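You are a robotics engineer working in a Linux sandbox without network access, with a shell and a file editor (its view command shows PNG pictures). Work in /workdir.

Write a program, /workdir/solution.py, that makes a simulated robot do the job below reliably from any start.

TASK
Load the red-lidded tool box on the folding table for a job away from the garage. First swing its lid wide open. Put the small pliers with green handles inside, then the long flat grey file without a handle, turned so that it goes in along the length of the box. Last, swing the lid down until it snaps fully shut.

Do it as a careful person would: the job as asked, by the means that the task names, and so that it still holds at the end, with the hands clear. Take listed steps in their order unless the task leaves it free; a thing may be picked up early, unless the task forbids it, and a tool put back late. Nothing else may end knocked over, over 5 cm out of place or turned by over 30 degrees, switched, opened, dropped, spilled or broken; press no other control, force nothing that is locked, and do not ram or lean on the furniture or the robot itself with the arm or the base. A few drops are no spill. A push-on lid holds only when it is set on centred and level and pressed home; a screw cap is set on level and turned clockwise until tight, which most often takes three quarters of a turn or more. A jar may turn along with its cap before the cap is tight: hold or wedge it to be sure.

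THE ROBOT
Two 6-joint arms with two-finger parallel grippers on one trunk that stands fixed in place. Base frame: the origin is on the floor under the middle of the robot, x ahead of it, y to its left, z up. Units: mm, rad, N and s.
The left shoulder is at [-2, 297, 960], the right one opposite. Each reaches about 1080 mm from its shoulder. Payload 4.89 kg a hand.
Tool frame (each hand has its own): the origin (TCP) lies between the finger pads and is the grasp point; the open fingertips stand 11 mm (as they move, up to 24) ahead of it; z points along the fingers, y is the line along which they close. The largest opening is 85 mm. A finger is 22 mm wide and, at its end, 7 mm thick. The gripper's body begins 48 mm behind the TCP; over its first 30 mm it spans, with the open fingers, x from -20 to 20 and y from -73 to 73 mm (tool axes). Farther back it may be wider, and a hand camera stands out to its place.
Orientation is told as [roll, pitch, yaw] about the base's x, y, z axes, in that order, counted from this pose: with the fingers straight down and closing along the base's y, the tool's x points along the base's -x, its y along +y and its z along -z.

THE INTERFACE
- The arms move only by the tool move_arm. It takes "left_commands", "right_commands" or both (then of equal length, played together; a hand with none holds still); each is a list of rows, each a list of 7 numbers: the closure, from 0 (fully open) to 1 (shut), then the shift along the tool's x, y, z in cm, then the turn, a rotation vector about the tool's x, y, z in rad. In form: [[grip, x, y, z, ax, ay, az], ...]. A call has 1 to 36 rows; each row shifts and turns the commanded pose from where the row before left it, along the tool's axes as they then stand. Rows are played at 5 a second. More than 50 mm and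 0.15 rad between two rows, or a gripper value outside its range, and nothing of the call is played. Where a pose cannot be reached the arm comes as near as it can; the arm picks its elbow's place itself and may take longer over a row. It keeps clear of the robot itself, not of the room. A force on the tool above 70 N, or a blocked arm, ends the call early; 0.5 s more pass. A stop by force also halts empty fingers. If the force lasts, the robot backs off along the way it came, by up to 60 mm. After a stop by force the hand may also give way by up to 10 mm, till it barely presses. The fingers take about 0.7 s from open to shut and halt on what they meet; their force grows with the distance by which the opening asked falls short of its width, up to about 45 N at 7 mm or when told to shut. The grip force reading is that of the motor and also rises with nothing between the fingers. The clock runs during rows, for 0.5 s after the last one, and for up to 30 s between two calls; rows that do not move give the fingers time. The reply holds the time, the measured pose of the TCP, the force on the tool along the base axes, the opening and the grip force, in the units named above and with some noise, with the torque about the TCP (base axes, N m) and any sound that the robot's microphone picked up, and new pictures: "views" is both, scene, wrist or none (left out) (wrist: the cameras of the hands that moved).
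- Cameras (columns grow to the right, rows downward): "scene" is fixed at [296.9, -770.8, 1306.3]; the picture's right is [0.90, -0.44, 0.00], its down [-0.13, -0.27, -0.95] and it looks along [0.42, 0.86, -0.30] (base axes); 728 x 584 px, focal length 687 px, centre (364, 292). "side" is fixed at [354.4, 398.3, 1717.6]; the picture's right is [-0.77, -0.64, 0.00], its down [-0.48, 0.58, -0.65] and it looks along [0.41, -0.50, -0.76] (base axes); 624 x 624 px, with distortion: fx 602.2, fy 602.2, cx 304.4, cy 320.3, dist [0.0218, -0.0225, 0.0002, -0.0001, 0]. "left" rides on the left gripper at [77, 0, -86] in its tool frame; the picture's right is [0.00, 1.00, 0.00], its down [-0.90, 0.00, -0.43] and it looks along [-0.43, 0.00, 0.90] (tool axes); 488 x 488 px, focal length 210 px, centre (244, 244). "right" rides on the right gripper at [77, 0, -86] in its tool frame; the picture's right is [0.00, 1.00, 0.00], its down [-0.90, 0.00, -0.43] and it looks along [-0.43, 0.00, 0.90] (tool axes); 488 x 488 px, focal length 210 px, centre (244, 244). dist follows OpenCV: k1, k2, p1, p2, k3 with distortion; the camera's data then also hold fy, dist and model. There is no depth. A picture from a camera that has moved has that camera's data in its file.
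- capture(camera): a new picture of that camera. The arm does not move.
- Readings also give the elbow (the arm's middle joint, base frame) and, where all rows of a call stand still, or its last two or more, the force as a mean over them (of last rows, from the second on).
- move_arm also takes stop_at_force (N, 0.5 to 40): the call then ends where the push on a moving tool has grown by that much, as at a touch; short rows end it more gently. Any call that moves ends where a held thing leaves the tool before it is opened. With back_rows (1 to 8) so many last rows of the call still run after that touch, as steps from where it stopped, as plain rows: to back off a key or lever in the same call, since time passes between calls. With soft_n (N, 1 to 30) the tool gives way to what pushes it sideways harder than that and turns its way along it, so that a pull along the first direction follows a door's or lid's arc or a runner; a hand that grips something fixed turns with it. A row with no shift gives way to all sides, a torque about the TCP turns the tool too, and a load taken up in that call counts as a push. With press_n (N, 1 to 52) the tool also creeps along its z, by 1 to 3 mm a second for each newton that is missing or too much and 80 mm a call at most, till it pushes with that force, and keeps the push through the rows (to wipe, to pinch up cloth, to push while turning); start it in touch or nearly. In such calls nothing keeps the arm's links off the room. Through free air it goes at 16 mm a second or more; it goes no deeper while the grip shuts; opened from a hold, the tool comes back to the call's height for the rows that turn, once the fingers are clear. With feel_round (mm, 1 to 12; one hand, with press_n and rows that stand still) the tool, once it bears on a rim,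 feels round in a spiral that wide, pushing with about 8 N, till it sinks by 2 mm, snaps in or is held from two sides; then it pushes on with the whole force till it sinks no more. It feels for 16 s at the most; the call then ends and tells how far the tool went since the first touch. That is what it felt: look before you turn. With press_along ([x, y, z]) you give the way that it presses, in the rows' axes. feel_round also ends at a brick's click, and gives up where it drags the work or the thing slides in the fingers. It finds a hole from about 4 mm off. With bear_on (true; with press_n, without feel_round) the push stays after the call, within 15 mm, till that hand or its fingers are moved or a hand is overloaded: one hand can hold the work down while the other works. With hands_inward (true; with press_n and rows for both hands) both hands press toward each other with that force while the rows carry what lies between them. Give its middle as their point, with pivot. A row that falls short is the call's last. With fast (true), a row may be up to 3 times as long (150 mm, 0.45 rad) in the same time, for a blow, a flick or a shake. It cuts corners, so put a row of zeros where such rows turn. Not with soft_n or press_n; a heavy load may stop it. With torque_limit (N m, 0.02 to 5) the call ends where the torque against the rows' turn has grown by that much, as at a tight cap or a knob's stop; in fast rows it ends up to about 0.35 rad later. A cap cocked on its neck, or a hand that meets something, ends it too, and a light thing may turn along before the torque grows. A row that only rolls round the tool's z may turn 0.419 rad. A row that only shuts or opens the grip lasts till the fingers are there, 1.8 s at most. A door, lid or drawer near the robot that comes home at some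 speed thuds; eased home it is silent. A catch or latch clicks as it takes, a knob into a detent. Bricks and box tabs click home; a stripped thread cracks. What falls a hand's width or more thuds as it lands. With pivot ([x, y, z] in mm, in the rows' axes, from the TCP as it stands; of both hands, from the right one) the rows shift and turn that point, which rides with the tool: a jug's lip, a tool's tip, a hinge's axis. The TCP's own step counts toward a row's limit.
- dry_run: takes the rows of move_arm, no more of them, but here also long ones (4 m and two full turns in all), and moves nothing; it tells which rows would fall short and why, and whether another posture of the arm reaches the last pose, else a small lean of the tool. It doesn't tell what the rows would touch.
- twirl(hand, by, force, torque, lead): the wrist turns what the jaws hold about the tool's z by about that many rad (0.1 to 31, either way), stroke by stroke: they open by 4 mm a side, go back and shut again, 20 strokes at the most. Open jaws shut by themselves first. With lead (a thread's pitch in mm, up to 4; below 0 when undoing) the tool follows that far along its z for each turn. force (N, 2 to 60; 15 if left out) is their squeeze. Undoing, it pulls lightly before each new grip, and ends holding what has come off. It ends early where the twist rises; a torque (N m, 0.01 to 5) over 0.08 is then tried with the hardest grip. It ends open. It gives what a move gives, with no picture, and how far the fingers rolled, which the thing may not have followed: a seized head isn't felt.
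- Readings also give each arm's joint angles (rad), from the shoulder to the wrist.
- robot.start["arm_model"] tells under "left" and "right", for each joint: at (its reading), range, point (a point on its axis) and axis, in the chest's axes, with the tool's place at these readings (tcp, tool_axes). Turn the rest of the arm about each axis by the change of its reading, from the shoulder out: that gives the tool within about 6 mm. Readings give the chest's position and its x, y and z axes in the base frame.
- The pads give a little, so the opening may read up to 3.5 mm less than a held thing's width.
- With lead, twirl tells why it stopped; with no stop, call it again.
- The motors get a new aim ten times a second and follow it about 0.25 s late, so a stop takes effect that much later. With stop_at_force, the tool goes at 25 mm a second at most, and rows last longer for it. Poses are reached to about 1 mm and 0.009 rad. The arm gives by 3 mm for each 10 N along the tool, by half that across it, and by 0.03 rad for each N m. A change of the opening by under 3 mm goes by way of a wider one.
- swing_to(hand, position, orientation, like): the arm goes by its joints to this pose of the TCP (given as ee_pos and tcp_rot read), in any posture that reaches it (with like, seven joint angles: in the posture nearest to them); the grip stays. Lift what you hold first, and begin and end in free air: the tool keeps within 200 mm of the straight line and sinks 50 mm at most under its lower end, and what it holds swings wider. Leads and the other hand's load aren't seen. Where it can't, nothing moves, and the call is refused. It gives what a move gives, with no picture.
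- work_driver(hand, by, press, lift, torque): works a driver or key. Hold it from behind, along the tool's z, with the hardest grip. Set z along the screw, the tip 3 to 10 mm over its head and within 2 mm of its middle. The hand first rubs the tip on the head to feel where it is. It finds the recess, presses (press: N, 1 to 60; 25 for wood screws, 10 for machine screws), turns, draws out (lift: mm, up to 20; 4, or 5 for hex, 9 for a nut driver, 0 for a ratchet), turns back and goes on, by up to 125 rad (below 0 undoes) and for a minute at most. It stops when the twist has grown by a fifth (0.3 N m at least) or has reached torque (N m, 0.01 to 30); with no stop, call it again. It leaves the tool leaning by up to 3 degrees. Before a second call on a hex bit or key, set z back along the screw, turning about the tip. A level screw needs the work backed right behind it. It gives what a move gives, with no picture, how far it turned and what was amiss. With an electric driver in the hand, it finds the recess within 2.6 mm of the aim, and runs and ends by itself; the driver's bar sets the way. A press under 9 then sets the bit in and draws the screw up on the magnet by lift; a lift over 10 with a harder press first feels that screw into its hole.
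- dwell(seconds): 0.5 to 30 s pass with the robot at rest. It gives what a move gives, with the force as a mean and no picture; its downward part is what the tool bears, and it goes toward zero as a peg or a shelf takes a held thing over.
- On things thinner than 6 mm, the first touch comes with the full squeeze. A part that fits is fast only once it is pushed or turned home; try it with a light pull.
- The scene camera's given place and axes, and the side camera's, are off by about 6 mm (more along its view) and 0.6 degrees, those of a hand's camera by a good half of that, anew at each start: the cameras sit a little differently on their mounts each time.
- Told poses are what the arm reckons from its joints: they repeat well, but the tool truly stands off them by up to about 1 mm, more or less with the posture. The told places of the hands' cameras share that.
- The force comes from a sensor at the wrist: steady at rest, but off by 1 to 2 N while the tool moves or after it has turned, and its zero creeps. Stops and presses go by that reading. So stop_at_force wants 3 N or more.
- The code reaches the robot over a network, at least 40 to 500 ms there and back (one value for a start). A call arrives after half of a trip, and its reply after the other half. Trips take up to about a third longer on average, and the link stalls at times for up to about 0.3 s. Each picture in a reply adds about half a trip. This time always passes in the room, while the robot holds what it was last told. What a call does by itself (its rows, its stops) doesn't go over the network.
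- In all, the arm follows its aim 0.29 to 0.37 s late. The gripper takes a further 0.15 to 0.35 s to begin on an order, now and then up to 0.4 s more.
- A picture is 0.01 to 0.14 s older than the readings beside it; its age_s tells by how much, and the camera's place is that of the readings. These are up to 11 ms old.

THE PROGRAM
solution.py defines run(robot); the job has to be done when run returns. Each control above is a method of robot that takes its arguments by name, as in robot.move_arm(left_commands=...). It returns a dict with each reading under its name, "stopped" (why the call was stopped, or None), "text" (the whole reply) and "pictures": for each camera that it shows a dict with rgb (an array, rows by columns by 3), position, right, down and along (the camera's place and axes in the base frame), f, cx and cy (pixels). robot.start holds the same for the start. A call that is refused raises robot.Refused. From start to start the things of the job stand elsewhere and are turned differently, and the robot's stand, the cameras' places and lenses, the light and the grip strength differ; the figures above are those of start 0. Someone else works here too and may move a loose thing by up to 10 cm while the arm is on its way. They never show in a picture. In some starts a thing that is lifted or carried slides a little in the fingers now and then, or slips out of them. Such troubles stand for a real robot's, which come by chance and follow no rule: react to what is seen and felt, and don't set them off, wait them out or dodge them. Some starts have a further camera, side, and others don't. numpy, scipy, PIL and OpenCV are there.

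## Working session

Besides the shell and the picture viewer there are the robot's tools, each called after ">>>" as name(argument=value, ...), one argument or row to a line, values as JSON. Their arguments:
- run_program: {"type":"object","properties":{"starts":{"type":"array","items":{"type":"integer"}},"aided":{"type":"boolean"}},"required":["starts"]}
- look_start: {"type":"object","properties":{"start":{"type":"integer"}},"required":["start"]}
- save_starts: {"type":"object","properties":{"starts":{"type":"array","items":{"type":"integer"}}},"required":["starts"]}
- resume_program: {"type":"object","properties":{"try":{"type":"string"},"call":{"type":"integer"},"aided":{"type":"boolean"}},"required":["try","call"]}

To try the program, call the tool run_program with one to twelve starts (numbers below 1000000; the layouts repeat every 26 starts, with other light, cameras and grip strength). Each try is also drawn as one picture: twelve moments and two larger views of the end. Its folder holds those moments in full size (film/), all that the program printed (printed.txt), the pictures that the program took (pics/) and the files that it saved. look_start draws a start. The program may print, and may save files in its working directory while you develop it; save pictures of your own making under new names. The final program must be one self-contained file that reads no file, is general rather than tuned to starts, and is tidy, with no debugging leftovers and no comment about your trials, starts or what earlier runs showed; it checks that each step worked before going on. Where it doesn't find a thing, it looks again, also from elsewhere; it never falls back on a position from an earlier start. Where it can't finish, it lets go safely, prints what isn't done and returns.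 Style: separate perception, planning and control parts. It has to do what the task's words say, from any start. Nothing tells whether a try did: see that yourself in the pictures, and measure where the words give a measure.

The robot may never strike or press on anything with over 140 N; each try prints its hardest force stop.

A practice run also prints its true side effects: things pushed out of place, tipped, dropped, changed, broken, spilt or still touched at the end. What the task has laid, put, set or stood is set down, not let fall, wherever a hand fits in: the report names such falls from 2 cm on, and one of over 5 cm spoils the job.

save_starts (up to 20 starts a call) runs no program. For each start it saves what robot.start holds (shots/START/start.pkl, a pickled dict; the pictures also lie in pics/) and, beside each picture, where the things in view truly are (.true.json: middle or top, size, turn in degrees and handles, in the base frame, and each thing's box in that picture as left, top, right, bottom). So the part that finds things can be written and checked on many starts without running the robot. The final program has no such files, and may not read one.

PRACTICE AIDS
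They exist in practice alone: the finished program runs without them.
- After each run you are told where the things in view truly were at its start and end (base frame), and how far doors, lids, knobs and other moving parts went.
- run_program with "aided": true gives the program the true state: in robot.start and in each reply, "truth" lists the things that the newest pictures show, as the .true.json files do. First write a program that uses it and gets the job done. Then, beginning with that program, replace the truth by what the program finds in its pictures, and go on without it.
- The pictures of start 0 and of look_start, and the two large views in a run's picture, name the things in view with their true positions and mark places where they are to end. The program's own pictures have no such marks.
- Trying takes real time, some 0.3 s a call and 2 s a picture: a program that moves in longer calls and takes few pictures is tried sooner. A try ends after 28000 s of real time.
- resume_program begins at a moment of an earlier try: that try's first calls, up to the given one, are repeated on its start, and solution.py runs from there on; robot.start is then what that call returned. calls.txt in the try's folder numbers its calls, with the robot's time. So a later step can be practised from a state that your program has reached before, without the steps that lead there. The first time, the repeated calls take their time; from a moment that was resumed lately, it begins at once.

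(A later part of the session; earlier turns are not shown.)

```bash
cd /workdir && cat src/2_perception.py
```

```text
# ======================================================================================
# Perception
# ======================================================================================

def sample(image, pixels):
    """Values of an image at pixels given as [..., (column, row)]; zero outside it."""
    flat = np.clip(pixels, -1e4, 1e4).astype(np.float32).reshape(-1, 2)
    padded = np.zeros((-(-len(flat) // 1024) * 1024, 2), np.float32)
    padded[:len(flat)] = flat
    values = cv2.remap(image, padded.reshape(-1, 1024, 2), None, cv2.INTER_LINEAR)
    return values.ravel()[:len(flat)].reshape(pixels.shape[:-1])


def blur(image, sigma):
    return cv2.GaussianBlur(image, (0, 0), sigma)


class Mount:
    """How a camera truly sits: its shift and turn from the told pose, in its own axes."""
    SPREAD = np.array([2.5, 2.5, 5.0, 0.004, 0.004, 0.004])

    def __init__(self):
        self.error = np.zeros(6)
        self.brightest = None
        self.calibrated = False

    def calibrate(self, view):
        """Fit the mount to the open finger pads, which stay dark while the background changes."""
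        self.brightest = view.grey if self.brightest is None else np.maximum(self.brightest, view.grey)
        half, tip = view.opening / 2.0, tip_reach(view.opening)
        edges = [((10, half + 1.5, tip - 2.5), (10, half + 5.0, tip - 2.5), (0, 0, 1), 6),
                 ((5, half, tip), (-5, half, tip), (0, -1, 0), 8),
                 ((-11, half, tip - 7), (-11, half, tip - 30), (0, -1, 0), 12)]
        points, normals = [], []
        for mirror, (start, end, outward, count) in itertools.product(((1, -1, 1), (1, 1, 1)), edges):
            line = view.tool.to_base(np.linspace(start, end, count) * mirror)
            run = view.project(line[-1]) - view.project(line[0])
            normal = np.array([run[1], -run[0]]) / np.linalg.norm(run)
            away = view.project(line[0] + view.tool.axes @ np.multiply(outward, mirror)) - view.project(line[0])
            points.append(line)
            normals.append(np.tile(normal * np.sign(normal @ away), (count, 1)))
        points, normals = np.concatenate(points), np.concatenate(normals)
        traces = [Trace(-self.brightest, lambda error: view.project(points, error), normals, 1.0)]
        error = np.zeros(6)
        for reach in (16, 8, 4, 2, 2):
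            error, agreement = pull_to_edges(error, np.zeros(6), self.SPREAD, traces, reach)
        if agreement > 0.7:
            self.error, self.calibrated = error, True


class View:
    """A picture with its camera. That of a hand also has the hand's pose and opening."""

    def __init__(self, picture, mount=None, tool=None, opening=None):
        self.picture, self.tool, self.opening = picture, tool, opening
        self.mount = mount or Mount()
        axes = np.stack([picture[key] for key in ("right", "down", "along")], 1)
        self.told = Pose(np.asarray(picture["position"], float), Rotation.from_matrix(axes).as_matrix())
        self.focal = np.array([picture["f"], picture.get("fy", picture["f"])], float)
        self.centre = np.array([picture["cx"], picture["cy"]], float) - 0.5
        self.shape = picture["rgb"].shape[:2]

    def pose(self, error=None):
        error = self.mount.error if error is None else error
        return Pose(self.told.to_base(error[:3]), self.told.axes @ turn(error[3:]))

    def depth(self, points):
        return self.pose().to_local(points)[..., 2]

    def project(self, points, error=None):
        local = self.pose(error).to_local(points)
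        flat = local[..., :2] / np.maximum(local[..., 2:], 1e-3)
        if self.picture.get("dist") is not None:
            k1, k2, _, _, k3 = self.picture["dist"]
            square = np.minimum((flat ** 2).sum(-1, keepdims=True), 1.0)
            flat = flat * (1.0 + square * (k1 + square * (k2 + square * k3)))
        return flat * self.focal + self.centre

    def rays(self, pixels):
        flat = (np.asarray(pixels, float) - self.centre) / self.focal
        return np.concatenate([flat, np.ones_like(flat[..., :1])], -1) @ self.pose().axes.T

    def on_level(self, pixels, z):
        """Where the rays through pixels meet a level plane; far away where they do not."""
        origin, rays = self.pose().position, self.rays(pixels)
        return origin + rays * (z - origin[2]) / np.minimum(rays[..., 2:], -1e-3)

    @cached_property
    def colours(self):
        """The red, green and blue planes, with the colour cast taken out."""
        rgb = self.picture["rgb"][..., :3].astype(np.float32)
        high, low = rgb.max(2), rgb.min(2)
        plain = rgb[(high > 50) & (high < 250) & (high - low < 0.35 * high)]
        if len(plain) > 500:
            cast = np.median(plain / plain.mean(1, keepdims=True), 0)
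            rgb = np.minimum(rgb / cast, 255.0 / cast.max())
        return cv2.split(rgb)

    @cached_property
    def grey(self):
        return self.picture["rgb"][..., :3].astype(np.float32).mean(2)

    @cached_property
    def shade(self):
        """Brightness on a scale where a contrast is the same in light and in shadow."""
        return np.log(self.grey + 12.0)

    @cached_property
    def warmth(self):
        red, _, blue = self.colours
        return np.log(red + 12.0) - np.log(blue + 12.0)

    @cached_property
    def redness(self):
        red, green, blue = self.colours
        return red - green - np.abs(green - blue)

    @cached_property
    def red_share(self):
        """Redness in per cent of the light that there is, so the same in light and in shadow."""
        return 100.0 * blur(self.redness, 0.6) / blur(self.colours[0] + 20.0, 0.6)

    @cached_property
    def is_red(self):
        return np.clip((blur(self.red_share, 0.8) - 10.0) / 12.0, 0.0, 1.0)

    @cached_property
    def is_teal(self):
        red, green, blue = (blur(plane, 0.7) for plane in self.colours)
        tealness = np.minimum(green, blue + 6.0) - red - np.maximum(blue - green, 0.0)
        return np.clip((tealness / (green + 20.0) - 0.05) / 0.10, 0.0, 1.0)

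    @cached_property
    def is_busy(self):
        """High at edges and on the speckled floor, low on the bare table."""
        smooth = blur(self.shade, 0.7)
        slope = np.hypot(cv2.Sobel(smooth, -1, 1, 0), cv2.Sobel(smooth, -1, 0, 1)) / 8.0
        return np.clip((slope - 0.02) / 0.05, 0.0, 1.0)

    @cached_property
    def uncovered(self):
        """One where the camera's own hand is not in the way."""
        rows, columns = np.indices(self.shape)
        free = (np.minimum(rows, columns) > 1) & (rows < self.shape[0] - 2) & (columns < self.shape[1] - 2)
        if self.tool is not None:
            half, tip = self.opening / 2.0, tip_reach(self.opening)
            margin = 3.0 if self.mount.calibrated else 9.0
            for side in (-1, 1):
                outer, inner, palm = self.project(self.tool.to_base(
                    [(10, side * (half + 8), tip - 2), (-11, side * half, tip), (16, 0, -48)]))
                skyline = outer[1] - margin + 0.42 * np.maximum(side * (columns - outer[0]), 0.0)
                free &= (rows < skyline) | (side * (columns - inner[0]) < -margin)
                free &= rows < palm[1] - margin
        return free.astype(np.float32)

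    def cover(self, points):
        """One where the convex hull of points lies in the picture."""
        mask = np.zeros(self.shape, np.float32)
        ahead = points[self.depth(points) > 5.0]
        if len(ahead) > 2:
            cv2.fillConvexPoly(mask, cv2.convexHull(np.round(self.project(ahead)).astype(np.int32)), 1.0)
        return mask

    def surface(self, box, inside):
        """One where the picture shows the box's floor and the foot of its walls, or else the level round it."""
        def ring(grow, height):
            return box.frame.to_base(rounded_outline(*(box.HALF + grow), 12.0, height))

        if inside:
            shown = self.cover(ring(-box.WALL, box.FLOOR))
            if not box.holds(self.pose().position):
                shown *= self.cover(ring(-box.WALL, box.RIM))
        else:
            shown = 1.0 - self.cover(np.concatenate([ring(2.0, box.RIM), ring(-box.TAPER, 0.0)]))
        return self.uncovered * shown * (1.0 - self.cover(box.lid_frame.to_base(box.lid_shell())))


# ---- fitting ---------------------------------------------------------------------------

@dataclass
class Trace:
    """Points on a model's outline in an image whose values fall along their normals."""
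    image: np.ndarray
    locate: object
    normals: np.ndarray
    noise: float


def steepest_fall(image, pixels, normals, reach):
    """How far along its normal from each pixel the image falls fastest, and by how much."""
    steps = np.arange(-reach - 1.0, reach + 1.01, 0.25)
    profile = sample(image, pixels[:, None] + steps[:, None] * normals[:, None])
    fall, steps = profile[:, :-8] - profile[:, 8:], steps[4:-4]
    strength = fall.max(1)
    weight = np.maximum(fall - 0.6 * strength[:, None], 0.0) * (np.abs(steps - steps[fall.argmax(1), None]) < 2.0)
    return (weight * steps).sum(1) / (weight.sum(1) + 1e-9), strength


def pull_to_edges(numbers, prior, spread, traces, reach):
    """Fit a model's numbers to the edges within reach. Also gives the share of points that agree."""
    targets = []
    for trace in traces:
        pixels = trace.locate(numbers)
        offset, strength = steepest_fall(trace.image, pixels, trace.normals, reach)
        targets.append(((pixels * trace.normals).sum(1) + offset, strength > 12.0))

    def misses(trial):
        return [((trace.locate(trial) * trace.normals).sum(1) - target)[found]
                for trace, (target, found) in zip(traces, targets)]

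    def residuals(trial):
        scale = reach / 4.0
        tempered = [np.sign(miss) * scale * np.sqrt(np.log1p((miss / scale) ** 2)) / trace.noise
                    for trace, miss in zip(traces, misses(trial))]
        return np.concatenate(tempered + [(trial - prior) / spread])

    numbers = least_squares(residuals, numbers, x_scale=spread, max_nfev=20).x
    agreeing = sum((np.abs(miss) < trace.noise).sum() for trace, miss in zip(traces, misses(numbers)))
    return numbers, agreeing / max(sum(len(trace.normals) for trace in traces), 1)


def climb(score, start, spread, rounds=8, count=150):
    """The numbers near start with the best score, by a cross-entropy search, and that score."""
    random = np.random.default_rng(0)
    best, spread = np.asarray(start, float), np.asarray(spread, float)
    for _ in range(rounds):
        trials = np.vstack([best, best + spread * random.standard_normal((count, len(best)))])
        elite = trials[np.argsort(-score(trials))[:count // 10]]
        best, spread = elite.mean(0), 0.3 * spread + 0.7 * elite.std(0)
    return best, float(score(best[None])[0])


def blobs(mask, least_area, most):
    """The pixels of the largest patches of a mask."""
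    _, labels, stats, _ = cv2.connectedComponentsWithStats(mask.astype(np.uint8))
    areas = stats[1:, cv2.CC_STAT_AREA]
    return [np.argwhere(labels == index + 1)[:, ::-1] for index in np.argsort(-areas)[:most]
            if areas[index] >= least_area]


# ---- the box ---------------------------------------------------------------------------

def lid_overlap(views, trials):
    """For each set of box numbers, the overlap over the union of the lid and all red, summed over views."""
    corners = grid((-1, 1), (-1, 1), (-1, 1)) * (Box.LID_HALF - 3.0) + Box.LID_MIDDLE
    points = np.array([Box(*numbers).lid_frame.to_base(corners) for numbers in trials])
    scores = np.zeros(len(trials))
    for view in views:
        red, shown = view.is_red[::4, ::4] * view.uncovered[::4, ::4], view.uncovered[::4, ::4]
        other, all_red = shown - red, red.sum() + 1.0
        for index, pixels in enumerate(np.clip(view.project(points) / 4.0, -1e3, 1e3)):
            lid = cv2.fillConvexPoly(np.zeros_like(red), cv2.convexHull(np.round(pixels).astype(np.int32)), 1.0)
            scores[index] += np.vdot(lid, red) / (all_red + np.vdot(lid, other))
    return scores


def silhouette(view, box, shell):
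    """Points along the outline of a convex part of the lid, and their outward normals in the picture."""
    shell = shell[view.depth(box.lid_frame.to_base(shell)) > 20.0]
    points, normals = [], []
    if len(shell) > 2:
        pixels = view.project(box.lid_frame.to_base(shell))
        hull = cv2.convexHull(pixels.astype(np.float32), returnPoints=False)[:, 0]
        for first, second in zip(hull, np.roll(hull, -1)):
            run = pixels[second] - pixels[first]
            count = int(min(np.linalg.norm(run) / 5.0 + 0.6, 100))
            points += [shell[first] + (shell[second] - shell[first]) * (k + 0.5) / count for k in range(count)]
            normals += [np.array([run[1], -run[0]]) / max(np.linalg.norm(run), 1e-9)] * count
    return np.reshape(points, (-1, 3)), np.reshape(normals, (-1, 2))


def plate_edges(view, box):
    """Points on the upright edges of the latch plates, and their normals away from the red."""
    inner, outer = Box.PLATE_EDGES
    points = grid([Box.LID_FRONT], (-outer, -inner, inner, outer), np.linspace(7.0, 19.0, 5))
    middles = points * (1, 0, 1) + np.sign(points) * (0, (inner + outer) / 2.0, 0)
    normals = view.project(box.lid_frame.to_base(middles)) - view.project(box.lid_frame.to_base(points))
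    return points, normals / np.linalg.norm(normals, axis=1, keepdims=True)


def lid_trace(view, box, fine):
    """The edges of the red lid in a view, less its fittings, its glaring top and what the hand covers."""
    shell = Box.lid_shell()
    from_below = view.pose().position[2] < box.table + box.RIM
    if from_below:  # The body hides all of a shut lid that lies under the line of sight to its seam.
        eye = box.lid_frame.to_local(view.pose().position)
        shell = shell[shell[:, 0] < Box.LID_FRONT + Box.LID_CORNER]
        hidden = shell[0, 2] + (shell[:, 0] - Box.LID_FRONT) * eye[2] / (eye[0] - Box.LID_FRONT)
        shell[:, 2] = np.maximum(shell[:, 2], hidden)
    points, normals = silhouette(view, box, shell)
    aside = np.abs(points[:, 1])
    fittings = (points[:, 0] < -200.0) & (points[:, 2] < 30.0) & ((aside < 42.0) | (np.abs(aside - 112.0) < 32.0))
    keep = ~fittings & ~(from_below & (points[:, 2] > 35.0))
    points, normals = points[keep], normals[keep]
    if from_below:
        points, normals = map(np.concatenate, zip((points, normals), plate_edges(view, box)))
    if not len(points):
        return None
    keep = sample(view.uncovered, view.project(box.lid_frame.to_base(points))) > 0.99
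    if not keep.any():
        return None
    return Trace(view.redness if fine else 1.5 * view.red_share,
                 lambda numbers: view.project(Box(*numbers).lid_frame.to_base(points[keep])),
                 normals[keep], 2.0 if view.mount.calibrated else 8.0)


def fit_box(views, guess, spread):
    """The box whose lid best fits the red outline, and the share of the outline that agrees."""
    numbers, agreement = guess.numbers, 0.0
    for reach in (20, 12, 6, 3, 2):
        traces = [trace for trace in (lid_trace(view, Box(*numbers), reach <= 3) for view in views) if trace]
        if sum(len(trace.normals) for trace in traces) < 30:
            return guess, 0.0
        numbers, agreement = pull_to_edges(numbers, guess.numbers, np.asarray(spread, float), traces, reach)
    return Box(*numbers), agreement


def find_box(views):
    """Search the views for the shut box, facing the robot and within its reach."""
    seeds = []
    for view in views:
        for patch in blobs(view.is_red * view.uncovered > 0.5, 400, 3):
            spots = view.pose().position + view.rays(patch.mean(0)) * np.arange(200.0, 2200.0, 25.0)[:, None]
            seeds += [(x, y, z - Box.HINGE[2] - Box.LID_MIDDLE[2], yaw, 0.0)
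                      for x, y, z in spots if 350 < x < 1200 and abs(y) < 800 and 550 < z < 1200
                      for yaw in range(-60, 61, 20)]
    if not seeds:
        return None
    seed = seeds[int(np.argmax(lid_overlap(views, seeds)))]
    numbers, overlap = climb(lambda trials: lid_overlap(views, trials), seed, (35, 35, 25, 10, 0), rounds=14)
    return fit_box(views, Box(*numbers), (25, 25, 25, 8, 0.01))[0] if overlap > 0.4 else None


def find_box_again(views, last):
    """Search the table round the box's last place, with the lid shut, open or in between."""
    def score(trials):
        return lid_overlap(views, trials)

    found = [climb(score, replace(last, lid=lid).numbers, (50, 50, 0, 10, 8)) for lid in (0.0, 50.0, Box.LID_STOP)]
    return Box(*max(found, key=lambda result: result[1])[0])


def measure_box(view, last):
    """The box and its lid's angle as a view shows them, on the same table as before; or None."""
    box, agreement = fit_box([view], last, (20, 20, 0.01, 5, 10))
    if agreement < 0.65:
        box, agreement = fit_box([view], find_box_again([view], last), (20, 20, 0.01, 5, 10))
    if box.lid > Box.LID_BALANCE:
        box, agreement = fit_box([view], replace(box, lid=Box.LID_STOP), (20, 20, 0.01, 5, 0.001))
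        box = replace(box, lid=Box.LID_STOP)
    return box if agreement > 0.55 else None


# ---- the tools -------------------------------------------------------------------------

def find_pliers(view, box, inside, near, radius):
    """The pliers within radius of a point, by their two green sleeves, and how sure that is."""
    level = box.table + (box.FLOOR if inside else 0.0)
    height = level + Pliers.THICKNESS / 2.0 + 1.0
    surface = view.surface(box, inside)
    on_sleeve = grid(between(29, 105, 6), (-3.5, 0.0, 3.5), [0])
    beside = np.concatenate([grid(between(29, 105, 6), (-8.5, 8.5), [0]), grid((15, 20, 114, 119), (-2, 2), [0])])
    along, across = np.concatenate([on_sleeve, beside]).T[:2]
    weights = np.r_[np.full(len(on_sleeve), 0.25 / len(on_sleeve)), np.full(len(beside), -0.25 / len(beside))]
    field = (2.0 * view.is_teal - 1.0) * surface

    def read(image, trials):
        plan = Pliers.on_handles(along, across, np.clip(trials[:, 3], -2.0, Pliers.MAX_SPREAD + 2.0))
        spots = (plan[..., 0] + 1j * plan[..., 1] - Pliers.MIDDLE) * np.exp(1j * np.radians(trials[:, 2, None, None]))
        spots += trials[:, 0, None, None] + 1j * trials[:, 1, None, None]
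        return sample(image, view.project(np.stack([spots.real, spots.imag, np.full(spots.shape, height)], -1)))

    def score(trials):
        return (read(field, trials) @ weights).sum(1)

    found = []
    for patch in blobs(view.is_teal * surface > 0.5, 15, 6):
        spots = view.on_level(patch, height)[:, :2]
        middle = spots.mean(0)
        if np.linalg.norm(middle - near[:2]) > radius:
            continue
        axis = np.linalg.eigh(np.cov(spots.T))[1][:, 1]
        for way in (axis, -axis):
            yaw, normal = np.degrees(np.arctan2(way[1], way[0])), np.array([-way[1], way[0]])
            seeds = np.array([(*(middle - side * normal * (14.0 + 0.58 * spread) - slide * way),
                               yaw - side * (2.0 + spread / 2.0), spread)
                              for side in (-1, 0, 1) for spread in range(0, 29, 4) for slide in (-25, -12, 0, 12, 25)])
            found.append(climb(score, seeds[int(np.argmax(score(seeds)))], (3, 3, 4, 3), rounds=12))
    if not found:
        return None, 0.0
    numbers, match = max(found, key=lambda result: result[1])
    shown = float(read(surface, numbers[None]).mean())
    joint = numbers[:2] - Pliers.MIDDLE * about("z", numbers[2])[:2, 0]
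    pliers = Pliers(*joint, level, wrap(numbers[2]), float(np.clip(numbers[3], 0.0, Pliers.MAX_SPREAD)))
    return pliers, match / max(shown, 0.4)


def scan_for_blade(view, layers, level, centre, radius, step, yaws):
    """The best match of a smooth strip of the blade's size that is lower in tone than its ground."""
    count = int((radius + 0.6 * File.BLADE) / step)
    offsets = step * np.arange(-count, count + 1)
    xs, ys = np.meshgrid(centre[0] + offsets, centre[1] + offsets)
    pixels = view.project(np.stack([xs, ys, np.full(xs.shape, level + File.THICKNESS)], -1))
    sheet = np.dstack([sample(image, pixels) for image in (view.shade, view.is_busy, *layers)])
    too_far = np.hypot(*np.meshgrid(offsets, offsets)) > radius
    inner, outer = round((File.WIDTH / 2.0 - 2.2) / step), round((File.WIDTH / 2.0 + 1.8) / step)

    def lengthwise(image, length):
        """The mean along the rows over that length."""
        return cv2.blur(image, (2 * round(length / 2.0 / step) + 1, 1), borderType=cv2.BORDER_CONSTANT)

    best = (-1.0, None)
    for yaw in yaws:
        warp = cv2.getRotationMatrix2D((count, count), float(yaw), 1.0)
        shade, busy, tone, shown = cv2.split(lengthwise(cv2.warpAffine(sheet, warp, xs.shape), 10.0))
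        shown = ((np.roll(shown, outer, 0) > 0.99) & (np.roll(shown, -outer, 0) > 0.99)).astype(np.float32)
        steps = [np.roll(tone, side * outer, 0) - np.roll(tone, side * inner, 0) for side in (-1, 1)]
        contrast = np.maximum(np.minimum(*steps), 0.0)
        unevenness = cv2.morphologyEx(shade, cv2.MORPH_GRADIENT, np.ones((2 * round(6.0 / step) + 1, 1)))
        smoothness = (1.0 - busy) * np.clip((0.3 - unevenness) / 0.15, 0.0, 1.0)
        evidence = shown * smoothness * contrast / (contrast + 0.04)
        on_blade = lengthwise(evidence, File.BLADE)
        past_ends = 1.3 * lengthwise(evidence, 1.3 * File.BLADE) - on_blade
        match = (on_blade - past_ends) / np.maximum(lengthwise(shown, File.BLADE), 0.7)
        match[too_far] = -1.0
        _, top, _, spot = cv2.minMaxLoc(match)
        if top > best[0]:
            shift = about("z", yaw)[:2, :2] @ ((np.array(spot) - count) * step)
            best = (top, File(*(centre[:2] + shift), level, float(yaw)))
    return best[::-1]


def slide_to_ends(view, surface, file):
    """The file moved along itself to where the two square ends of its blade show best."""
    length = int(File.BLADE)
    lines = grid(np.arange(-length, length + 1), (-17.0, -9.0, 9.0, 17.0), [File.THICKNESS]).reshape(-1, 4, 3)
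    pixels, window = view.project(file.frame.to_base(lines)), np.ones((5, 1))
    change = cv2.morphologyEx(sample(view.shade, pixels), cv2.MORPH_GRADIENT, window)
    change *= cv2.erode(sample(surface, pixels), window) > 0.99
    # An end crosses both lines on the blade; the edge of a shadow also crosses those beside it.
    ends = np.maximum(change[:, 1:3].min(1) - change[:, ::3].mean(1), 0.0)
    ends = cv2.dilate(ends / (ends + 0.1), window)[:, 0]
    slides = np.arange(length + 1) - length // 2
    score = np.convolve(ends[:-length] + ends[length:], np.full(9, 1 / 9), "same") - 0.002 * np.abs(slides)
    return file.moved(slides[np.argmax(score)] * file.frame.axes[:, 0])


def find_file(view, box, inside, near, radius):
    """The file within radius of a point, by the long edges of its blade, and how sure that is."""
    level = box.table + (box.FLOOR if inside else 0.0)
    surface = view.surface(box, inside) * (cv2.dilate(view.is_teal, np.ones((5, 5))) < 0.8)
    # The blade is warmer in colour than its ground.
    if inside:  # It is lighter than the floor if it lies flat, and darker if it leans.
        tones = (-view.shade - 1.5 * view.warmth, view.shade)
    else:  # It is darker than the table, except in the shade by the box.
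        tones = (view.shade - 3.0 * view.warmth, view.shade - 10.0 * view.warmth)
    slant = 42.0 if inside else 90.0  # It is longer than the box is wide.
    found = []
    for tone in tones:
        yaws = box.yaw + 90.0 + np.arange(-slant, slant, 1.5)
        rough, _ = scan_for_blade(view, (tone, surface), level, near, radius, 2.0, yaws)
        yaws = rough.yaw + np.arange(-1.5, 1.51, 0.3)
        found.append(scan_for_blade(view, (tone, surface), level, rough.frame.position, 14.0, 0.5, yaws))
    file, sureness = max(found, key=lambda result: result[1])
    return slide_to_ends(view, surface, file), sureness


# Each finder with the sureness that counts. One sleeve is enough for pliers: they may stand on edge.
FINDERS = {Pliers: (find_pliers, 0.35), File: (find_file, 0.57)}


def find_tool(kind, view, box, inside, near, radius, strictness=1.0):
    """The tool of that kind in the box or on the table, if the view shows it surely enough."""
    finder, least = FINDERS[kind]
    tool, sureness = finder(view, box, inside, near, radius)
    return tool if sureness > strictness * least and box.holds(tool.middle) == inside else None


class Clutter:
    """What a view tells of the ground round a tool: 0 where it is bare, 1 on other things and off its edge."""
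    UNSEEN = 0.25

    def __init__(self, view, box, tool, others):
        self.view, self.level = view, tool.level
        surface = view.surface(box, box.holds(tool.middle))
        self.image = view.is_busy * surface + self.UNSEEN * (1.0 - surface)
        for other in others:
            self.image = np.maximum(self.image, view.cover(other.body))
        self.own = cKDTree(tool.body[:, :2])

    def at(self, points):
        """The mean over points, those on the tool itself counting as bare."""
        pixels = self.view.project(np.c_[points[:, :2], np.full(len(points), self.level + 2.0)])
        values = sample(self.image - self.UNSEEN, pixels) + self.UNSEEN
        return float(np.mean(values * (self.own.query(points[:, :2])[0] > 5.0)))
```

```bash
cd /workdir && cat src/3_planning.py
```

```text
# ======================================================================================
# Planning
# ======================================================================================

CARRY_HEIGHT = Box.RIM + 36.0
LEAST_CLEARANCE = 4.0
GOOD_CLEARANCE = 12.0
MOST_HEADING = 135.0
STAND_OFF = 80.0
FILE_TILT = 5.5  # With one end raised by this angle, the file's middle lies 12 mm over the table.
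SEARCH_SPOTS = ((-140.0, 220.0), (-180.0, 0.0), (-140.0, -220.0), (-60.0, 380.0), (0.0, 0.0))


def rotation_vector(matrix):
    return Rotation.from_matrix(matrix).as_rotvec()


def path(start, poses, step, turn_step):
    """Poses in small steps along straight lines. The heading never swings through the back."""
    steps = [start]
    for goal in poses:
        last = steps[-1]
        lean = about("z", -last.heading) @ last.axes
        tilt = rotation_vector(lean.T @ about("z", -goal.heading) @ goal.axes)
        shift, swing = goal.position - last.position, goal.heading - last.heading
        count = max(np.linalg.norm(shift) / step, (np.linalg.norm(tilt) + abs(np.radians(swing))) / turn_step, 1.0)
        for share in np.linspace(0.0, 1.0, int(np.ceil(count)) + 1)[1:]:
            axes = about("z", last.heading + share * swing) @ lean @ turn(share * tilt)
            steps.append(Pose(last.position + share * shift, axes))
    return steps


def viewpoint(box, spot, pitch=0.0):
    """A pose to look from, at a spot in the box's frame."""
    return Pose(box.frame.to_base(spot), tool_axes(box.yaw, pitch))


def viewpoint_over(box, point):
    """A pose that looks down on a point from in front of the open lid; in the box, on its whole floor."""
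    x, y, _ = box.frame.to_local(point)
    return viewpoint(box, (-15.0, y, 200.0) if box.holds(point) else (min(x - 20.0, -60.0), y, 265.0))


def tab_grip(box, angle):
    """The pose that pinches the lid's tab by its ends: level at first, then tipping with the lid."""
    axes = tool_axes(box.yaw, 90.0 - max(angle - 60.0, 0.0))
    tab = replace(box, lid=angle).lid_frame.to_base(Box.TAB)
    return Pose(tab - axes @ (7.8, 0.0, tip_reach(Box.TAB_WIDTH) - 2.8), axes)


def stand_off(grip):
    """A pose behind a grip on the tab. It dips a little, as the arm cannot draw a level hand far in."""
    return Pose(grip.position, grip.axes @ about("y", 10.0)).backed(STAND_OFF)


def lid_angles(start, goal):
    """The angles through which the lid is swung, in finer steps near its catch."""
    angles = np.r_[0.0, 0.5, 1.0, 2.0, 4.0, np.arange(6.0, Box.LID_STOP, 4.0)]
    passed = angles[(angles - start) * (angles - goal) < 0.0]
    return [*(passed if goal > start else passed[::-1]), goal]


def standing_pose(point, opening, heading, pitch=0.0, roll=0.0):
    """The pose of a hand that stands on its fingertips, to either side of a point."""
    axes = tool_axes(heading, pitch, roll)
    rise = (opening / 2.0 + 7.0) * abs(np.sin(np.radians(roll)))
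    return Pose(point + rise * UP - axes @ (11.0 * np.sign(pitch), 0.0, tip_reach(opening)), axes)


def hover_over(box, pose):
    """A pose drawn up till the fingertips are above the rim: straight in the box, else along the fingers."""
    rise = max(box.table + CARRY_HEIGHT + tip_reach(0.0) - pose.position[2], 0.0)
    return pose.shifted(rise * UP) if box.holds(pose.position) else pose.backed(rise / -pose.axes[2, 2])


def approach_clearance(box, pose, opening):
    """How near the hand comes to the box on its way down to a standing pose."""
    if abs(pose.heading) > MOST_HEADING:
        return -np.inf
    rises = np.linspace(0.0, 0.85, 6)[:, None, None] * (hover_over(box, pose).position - pose.position)
    return box.clearance(pose.to_base(hand_shell(opening)) + rises, box.holds(pose.position))


def footprints(pose, tool):
    """Points that the fingertips sweep as they come down round a tool and close."""
    aside = between(tool.WIDTH / 2.0 + 3.0, tool.OPENING / 2.0 + 8.0, 2.0)
    return pose.to_base(grid(between(-12.0, 12.0, 3.0), np.r_[-aside, aside], [tip_reach(tool.OPENING)]))


def crowding(clearance):
    return max(GOOD_CLEARANCE - clearance, 0.0) / 4.0


@dataclass(frozen=True)
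class Grasp:
    """A hand's pose at a hold. The other hand may aid it, with a grasp by which it first tilts the tool."""
    hold: Hold
    pose: Pose
    cost: float
    aid: "Grasp" = None

    def is_like(self, other):
        return (np.linalg.norm(self.pose.position - other.pose.position) < 8.0
                and abs(self.pose.heading - other.pose.heading) < 20.0)

    def offset_to(self, tool):
        """The sideways shift and the turn from this grasp's hold to the nearest hold of a tool."""
        hold = min(tool.holds(), key=lambda other: np.linalg.norm(other.point - self.hold.point))
        across = about("z", hold.direction)[:, 1]
        twist = wrap(2.0 * (hold.direction - self.hold.direction)) / 2.0
        return across * (across @ (hold.point - self.hold.point)), twist


def plan_grasps(tool, box, clutter, failed=(), clearance=LEAST_CLEARANCE):
    """The ways to grasp a tool that keep the hand off the box, the best first."""
    grasps = []
    for hold, flip, (pitch, roll) in itertools.product(tool.holds(), (0.0, 180.0), tool.LEANS):
        pose = standing_pose(hold.point, tool.OPENING, hold.direction + flip, pitch, roll)
        room = approach_clearance(box, pose, tool.OPENING)
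        if room >= clearance:
            grasp = Grasp(hold, pose, hold.cost + abs(pitch) / 12.0 + abs(roll) / 4.0 + abs(pose.heading) / 300.0
                          + crowding(room) + 8.0 * clutter.at(footprints(pose, tool)))
            grasps.append(replace(grasp, cost=grasp.cost + 1.5 * sum(map(grasp.is_like, failed))))
    return sorted(grasps, key=lambda grasp: grasp.cost)


def plan_deep_grasps(file, box, clutter, failed=(), clearance=LEAST_CLEARANCE, *, toward_helper):
    """The ways to get the thin file deep between the fingers while the other hand holds up its end."""
    heading = file.yaw if file.frame.axes[:2, 0] @ toward_helper > 0.0 else file.yaw + 180.0
    ahead, middle, grasps = about("z", heading)[:, 0], Hold(file.frame.position, file.yaw, 0.0), []
    pose = standing_pose(middle.point - 11.0 * ahead, file.OPENING, heading, FILE_TILT)
    if approach_clearance(box, pose, file.OPENING) < clearance:
        return []
    for inset, pitch in itertools.product((12.0, 24.0), (25.0, 35.0)):
        end = Hold(middle.point + (file.BLADE / 2.0 - inset) * ahead, file.yaw, inset / 12.0)
        pinch = standing_pose(end.point, file.OPENING, heading + 180.0, pitch)
        room = approach_clearance(box, pinch, file.OPENING)
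        if room >= clearance:
            aid = Grasp(end, pinch, end.cost + pitch / 20.0 + crowding(room) + 8.0 * clutter.at(footprints(pinch, file)))
            grasps.append(Grasp(middle, pose, aid.cost + 1.5 * sum(map(aid.is_like, failed)), aid))
    return sorted(grasps, key=lambda grasp: grasp.cost)


def tilting_pose(pinch):
    """The pose of a hand that has raised the end of the file, about its far end on the table."""
    ahead = about("z", pinch.heading)
    pivot = pinch.to_base([0.0, 0.0, tip_reach(File.WIDTH)]) + File.BLADE * ahead[:, 0]
    tilt = turn(np.radians(FILE_TILT) * ahead[:, 1])
    return Pose(pivot + tilt @ (pinch.position - pivot), tilt @ pinch.axes)


def free_place(tool, box, clutter, planner, most_clutter):
    """A tool that is too near a wall, moved to the best place nearby where a planner finds grasps; or None."""
    squaring = np.clip(wrap(4.0 * (box.yaw - tool.yaw)) / 4.0, -tool.MOST_TWIST, tool.MOST_TWIST)
    options = []
    for slant in (0.0, -40.0, 40.0):
        for distance in np.arange(5.0, 91.0, 5.0):
            moved = tool.moved(distance * about("z", slant) @ box.off_wall(tool.middle), squaring)
            grasps = planner(moved, box, clutter, clearance=GOOD_CLEARANCE - 2.0)
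            if grasps:
                if clutter.at(moved.body) <= most_clutter:
                    options.append((distance / 30.0 + 8.0 * clutter.at(moved.body) + grasps[0].cost / 2.0, moved))
                break
    return min(options, key=lambda option: option[0])[1] if options else None


def plan_drags(tool, goal, box):
    """The ways to press on a tool with both fingertips and drag it to a goal, as first and last pose."""
    options = []
    pitches, asides = (-32.0, -24.0, 10.0, 20.0, 30.0), (0.0, tool.WIDTH / 2.0 - 5.0)
    for hold, side, pitch, aside in itertools.product(tool.holds(), (-90.0, 90.0), pitches, asides):
        point = hold.point + tool.THICKNESS * UP + aside * box.off_wall(tool.middle)
        press = standing_pose(point, tool.STRADDLE, hold.direction + side, pitch)
        ends = press, tool.riding(press, goal)
        room = min(approach_clearance(box, end, tool.STRADDLE) for end in ends)
        if room > 0.0:
            options.append((hold.cost + abs(pitch) / 20.0 + aside / 5.0 + crowding(room), ends))
    return [ends for _, ends in sorted(options, key=lambda option: option[0])]


@dataclass(frozen=True)
class Placement:
    """A tool laid in the box, and the pose of the hand that holds it there."""
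    tool: Tool
    pose: Pose
    cost: float


def plan_placements(tool, grasp, box, contents):
    """The ways to lay a grasped tool along the box's floor, clear of its contents, the best first."""
    taken = cKDTree(np.concatenate([other.body[:, :2] for other in contents])) if contents else None
    placements = []
    for yaw, y in itertools.product((box.yaw - 90.0, box.yaw + 90.0), np.arange(-120.0, 121.0, 15.0)):
        spin = about("z", yaw - tool.yaw)
        options = []
        for x in np.arange(-36.0, 37.0, 4.0):
            spot = box.frame.to_base([x, y, box.FLOOR])
            origin = spot + spin @ (tool.frame.position - grasp.hold.point)
            laid = replace(tool, x=origin[0], y=origin[1], level=origin[2], yaw=yaw)
            pose = tool.riding(grasp.pose, laid)
            if abs(pose.heading) > MOST_HEADING or box.clearance(laid.body, True) < GOOD_CLEARANCE:
                continue
            room = box.clearance(pose.to_base(hand_shell(tool.OPENING)), True)
            if room < LEAST_CLEARANCE:
                continue
            if taken is None:  # The first tool goes to the back and leaves the front free.
                gap = box.frame.to_local(laid.middle)[0] / 3.0
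            else:
                gap = taken.query(np.concatenate([laid.body, footprints(pose, tool)])[:, :2])[0].min()
            travel = np.linalg.norm(spot - grasp.hold.point) / 150.0 + abs(pose.heading - grasp.pose.heading) / 60.0
            options.append(Placement(laid, pose, travel + crowding(room) + crowding(gap)))
        placements += sorted(options, key=lambda option: option.cost)[:1]
    return sorted(placements, key=lambda placement: placement.cost)


def plan_carry(tool, grasp, placement, box):
    """The poses from a grasp up past the box's wall and across to above a placement."""
    top, over_box = hover_over(box, grasp.pose), hover_over(box, placement.pose)
    rise = top.position - grasp.pose.position
    if not box.holds(tool.middle):
        room = min(box.clearance(tool.body + share * rise, False) for share in np.linspace(0.3, 0.8, 6))
        top = top.shifted(np.clip(1.5 * (GOOD_CLEARANCE + 3.0 - room), 0.0, 40.0) * box.off_wall(tool.middle))
    halfway = Pose((top.position + over_box.position) / 2.0, over_box.axes)
    return [grasp.pose.shifted(rise / 8.0), top, halfway, over_box]
```

```bash
cd /workdir && cat src/4_control.py
```

```text
# ======================================================================================
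# Control
# ======================================================================================

class Setback(Exception):
    """A step did not come off."""


class Slip(Setback):
    """A held thing has left the fingers."""


class Hand:
    """An arm with its gripper and camera. Both hands share one record of the newest readings."""
    MOST_ROWS = 36
    TURN_STEP = 0.13
    FREE_STEP, LOADED_STEP, TOUCH_STEP = 40.0, 25.0, 3.0
    GUARD_FORCE = 7.0

    def __init__(self, robot, readings, side):
        self.robot, self.readings, self.side = robot, readings, side
        self.mount = Mount()
        self.closure = 0.0
        self.heard_click = False
        self.shoulder = np.array(readings["arm_model"][side]["point"][0][:2])
        self.rest = Pose(np.array([380.0, 380.0 * np.sign(self.shoulder[1]), 1250.0]), tool_axes())

    @property
    def pose(self):
        axes = Rotation.from_euler("xyz", self.readings[f"{self.side}_tcp_rot"]).as_matrix() @ tool_axes()
        return Pose(np.array(self.readings[f"{self.side}_ee_pos"], float), axes)

    @property
    def opening(self):
        return self.readings[f"{self.side}_opening"]

    def is_at(self, pose, within):
        return (np.linalg.norm(self.pose.position - pose.position) < within
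                and np.linalg.norm(rotation_vector(self.pose.axes.T @ pose.axes)) < within / 150.0)

    def grips(self, width):
        return self.closure > 1.0 - width / FULL_OPENING and abs(self.opening - width) < 3.0

    def rows(self, poses, step, turn_step=TURN_STEP):
        steps = path(self.pose, poses, step, turn_step)
        return [[self.closure, *(last.to_local(goal.position) / 10.0).tolist(),
                 *rotation_vector(last.axes.T @ goal.axes).tolist()] for last, goal in zip(steps, steps[1:])]

    def still_rows(self, count):
        return [[self.closure] + [0.0] * 6] * count

    def ask(self, control, **arguments):
        try:
            return control(**arguments)
        except self.robot.Refused as refusal:
            raise Setback(f"the robot refused a call ({refusal})") from refusal

    def play(self, rows, **options):
        """Play rows, and tell whether the hand met something on the way."""
        for first in range(0, len(rows), self.MOST_ROWS):
            commands = {f"{self.side}_commands": rows[first:first + self.MOST_ROWS]}
            reply = self.ask(self.robot.move_arm, **commands, views="none", **options)
            self.readings.update(reply)
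            self.heard_click |= "click" in reply["text"]
            if reply["stopped"] and "held thing left" in reply["stopped"]:
                raise Slip(f"what the {self.side} hand held has left its fingers")
            if reply["stopped"]:
                return True
        return False

    def can_reach(self, *poses):
        reply = self.ask(self.robot.dry_run, **{f"{self.side}_commands": self.rows(poses, 150.0, 0.8)})
        return "would fall short" not in reply["text"]

    def move(self, *poses, opening=None, step=FREE_STEP, **options):
        """Go through poses where nothing should be in the way."""
        if opening is not None:
            self.closure = 1.0 - opening / FULL_OPENING
        for way in (poses, poses[-1:]):
            if self.play(self.rows(way, step) + self.still_rows(1), **options):
                raise Setback(f"the {self.side} hand met something on its way")
            if self.is_at(poses[-1], 6.0):
                return
        raise Setback(f"the {self.side} hand did not get where it should")

    def follow(self, poses):
        """Go through poses with a hinged thing in the fingers, in one go, so that no strain adds up."""
        if self.play(self.rows(poses, 20.0) + self.still_rows(1)):
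            raise Setback(f"the {self.side} hand met something on its way")

    def creep(self, pose):
        """Go to a pose close by other things, slowly and ready to stop."""
        self.move(pose, step=10.0, stop_at_force=self.GUARD_FORCE)

    def touch(self, pose, force):
        """Go toward a pose, and tell whether the hand met something with that force."""
        return self.play(self.rows([pose], self.TOUCH_STEP), stop_at_force=force)

    def drag(self, goal, force):
        """Slide on the level to over or under a pose, pressing down all the way."""
        level = goal.shifted((self.pose.position[2] - goal.position[2]) * UP)
        down = (self.pose.axes.T @ -UP).tolist()
        self.play(self.rows([level], 4.0, 0.03) + self.still_rows(1), press_n=force, press_along=down)

    def set_opening(self, opening):
        self.closure = 1.0 - opening / FULL_OPENING
        self.play(self.still_rows(4))

    def view(self, picture):
        view = View(picture, self.mount, self.pose, self.opening)
        if self.opening > FULL_OPENING - 1.0:
            self.mount.calibrate(view)
        return view

    def look(self):
        return self.view(self.ask(self.robot.capture, camera=self.side)["pictures"][self.side])

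    def look_from(self, pose):
        self.move(pose, opening=FULL_OPENING)
        return self.look()

    def park(self):
        if not self.is_at(self.rest, 20.0):
            self.move(self.rest)
```

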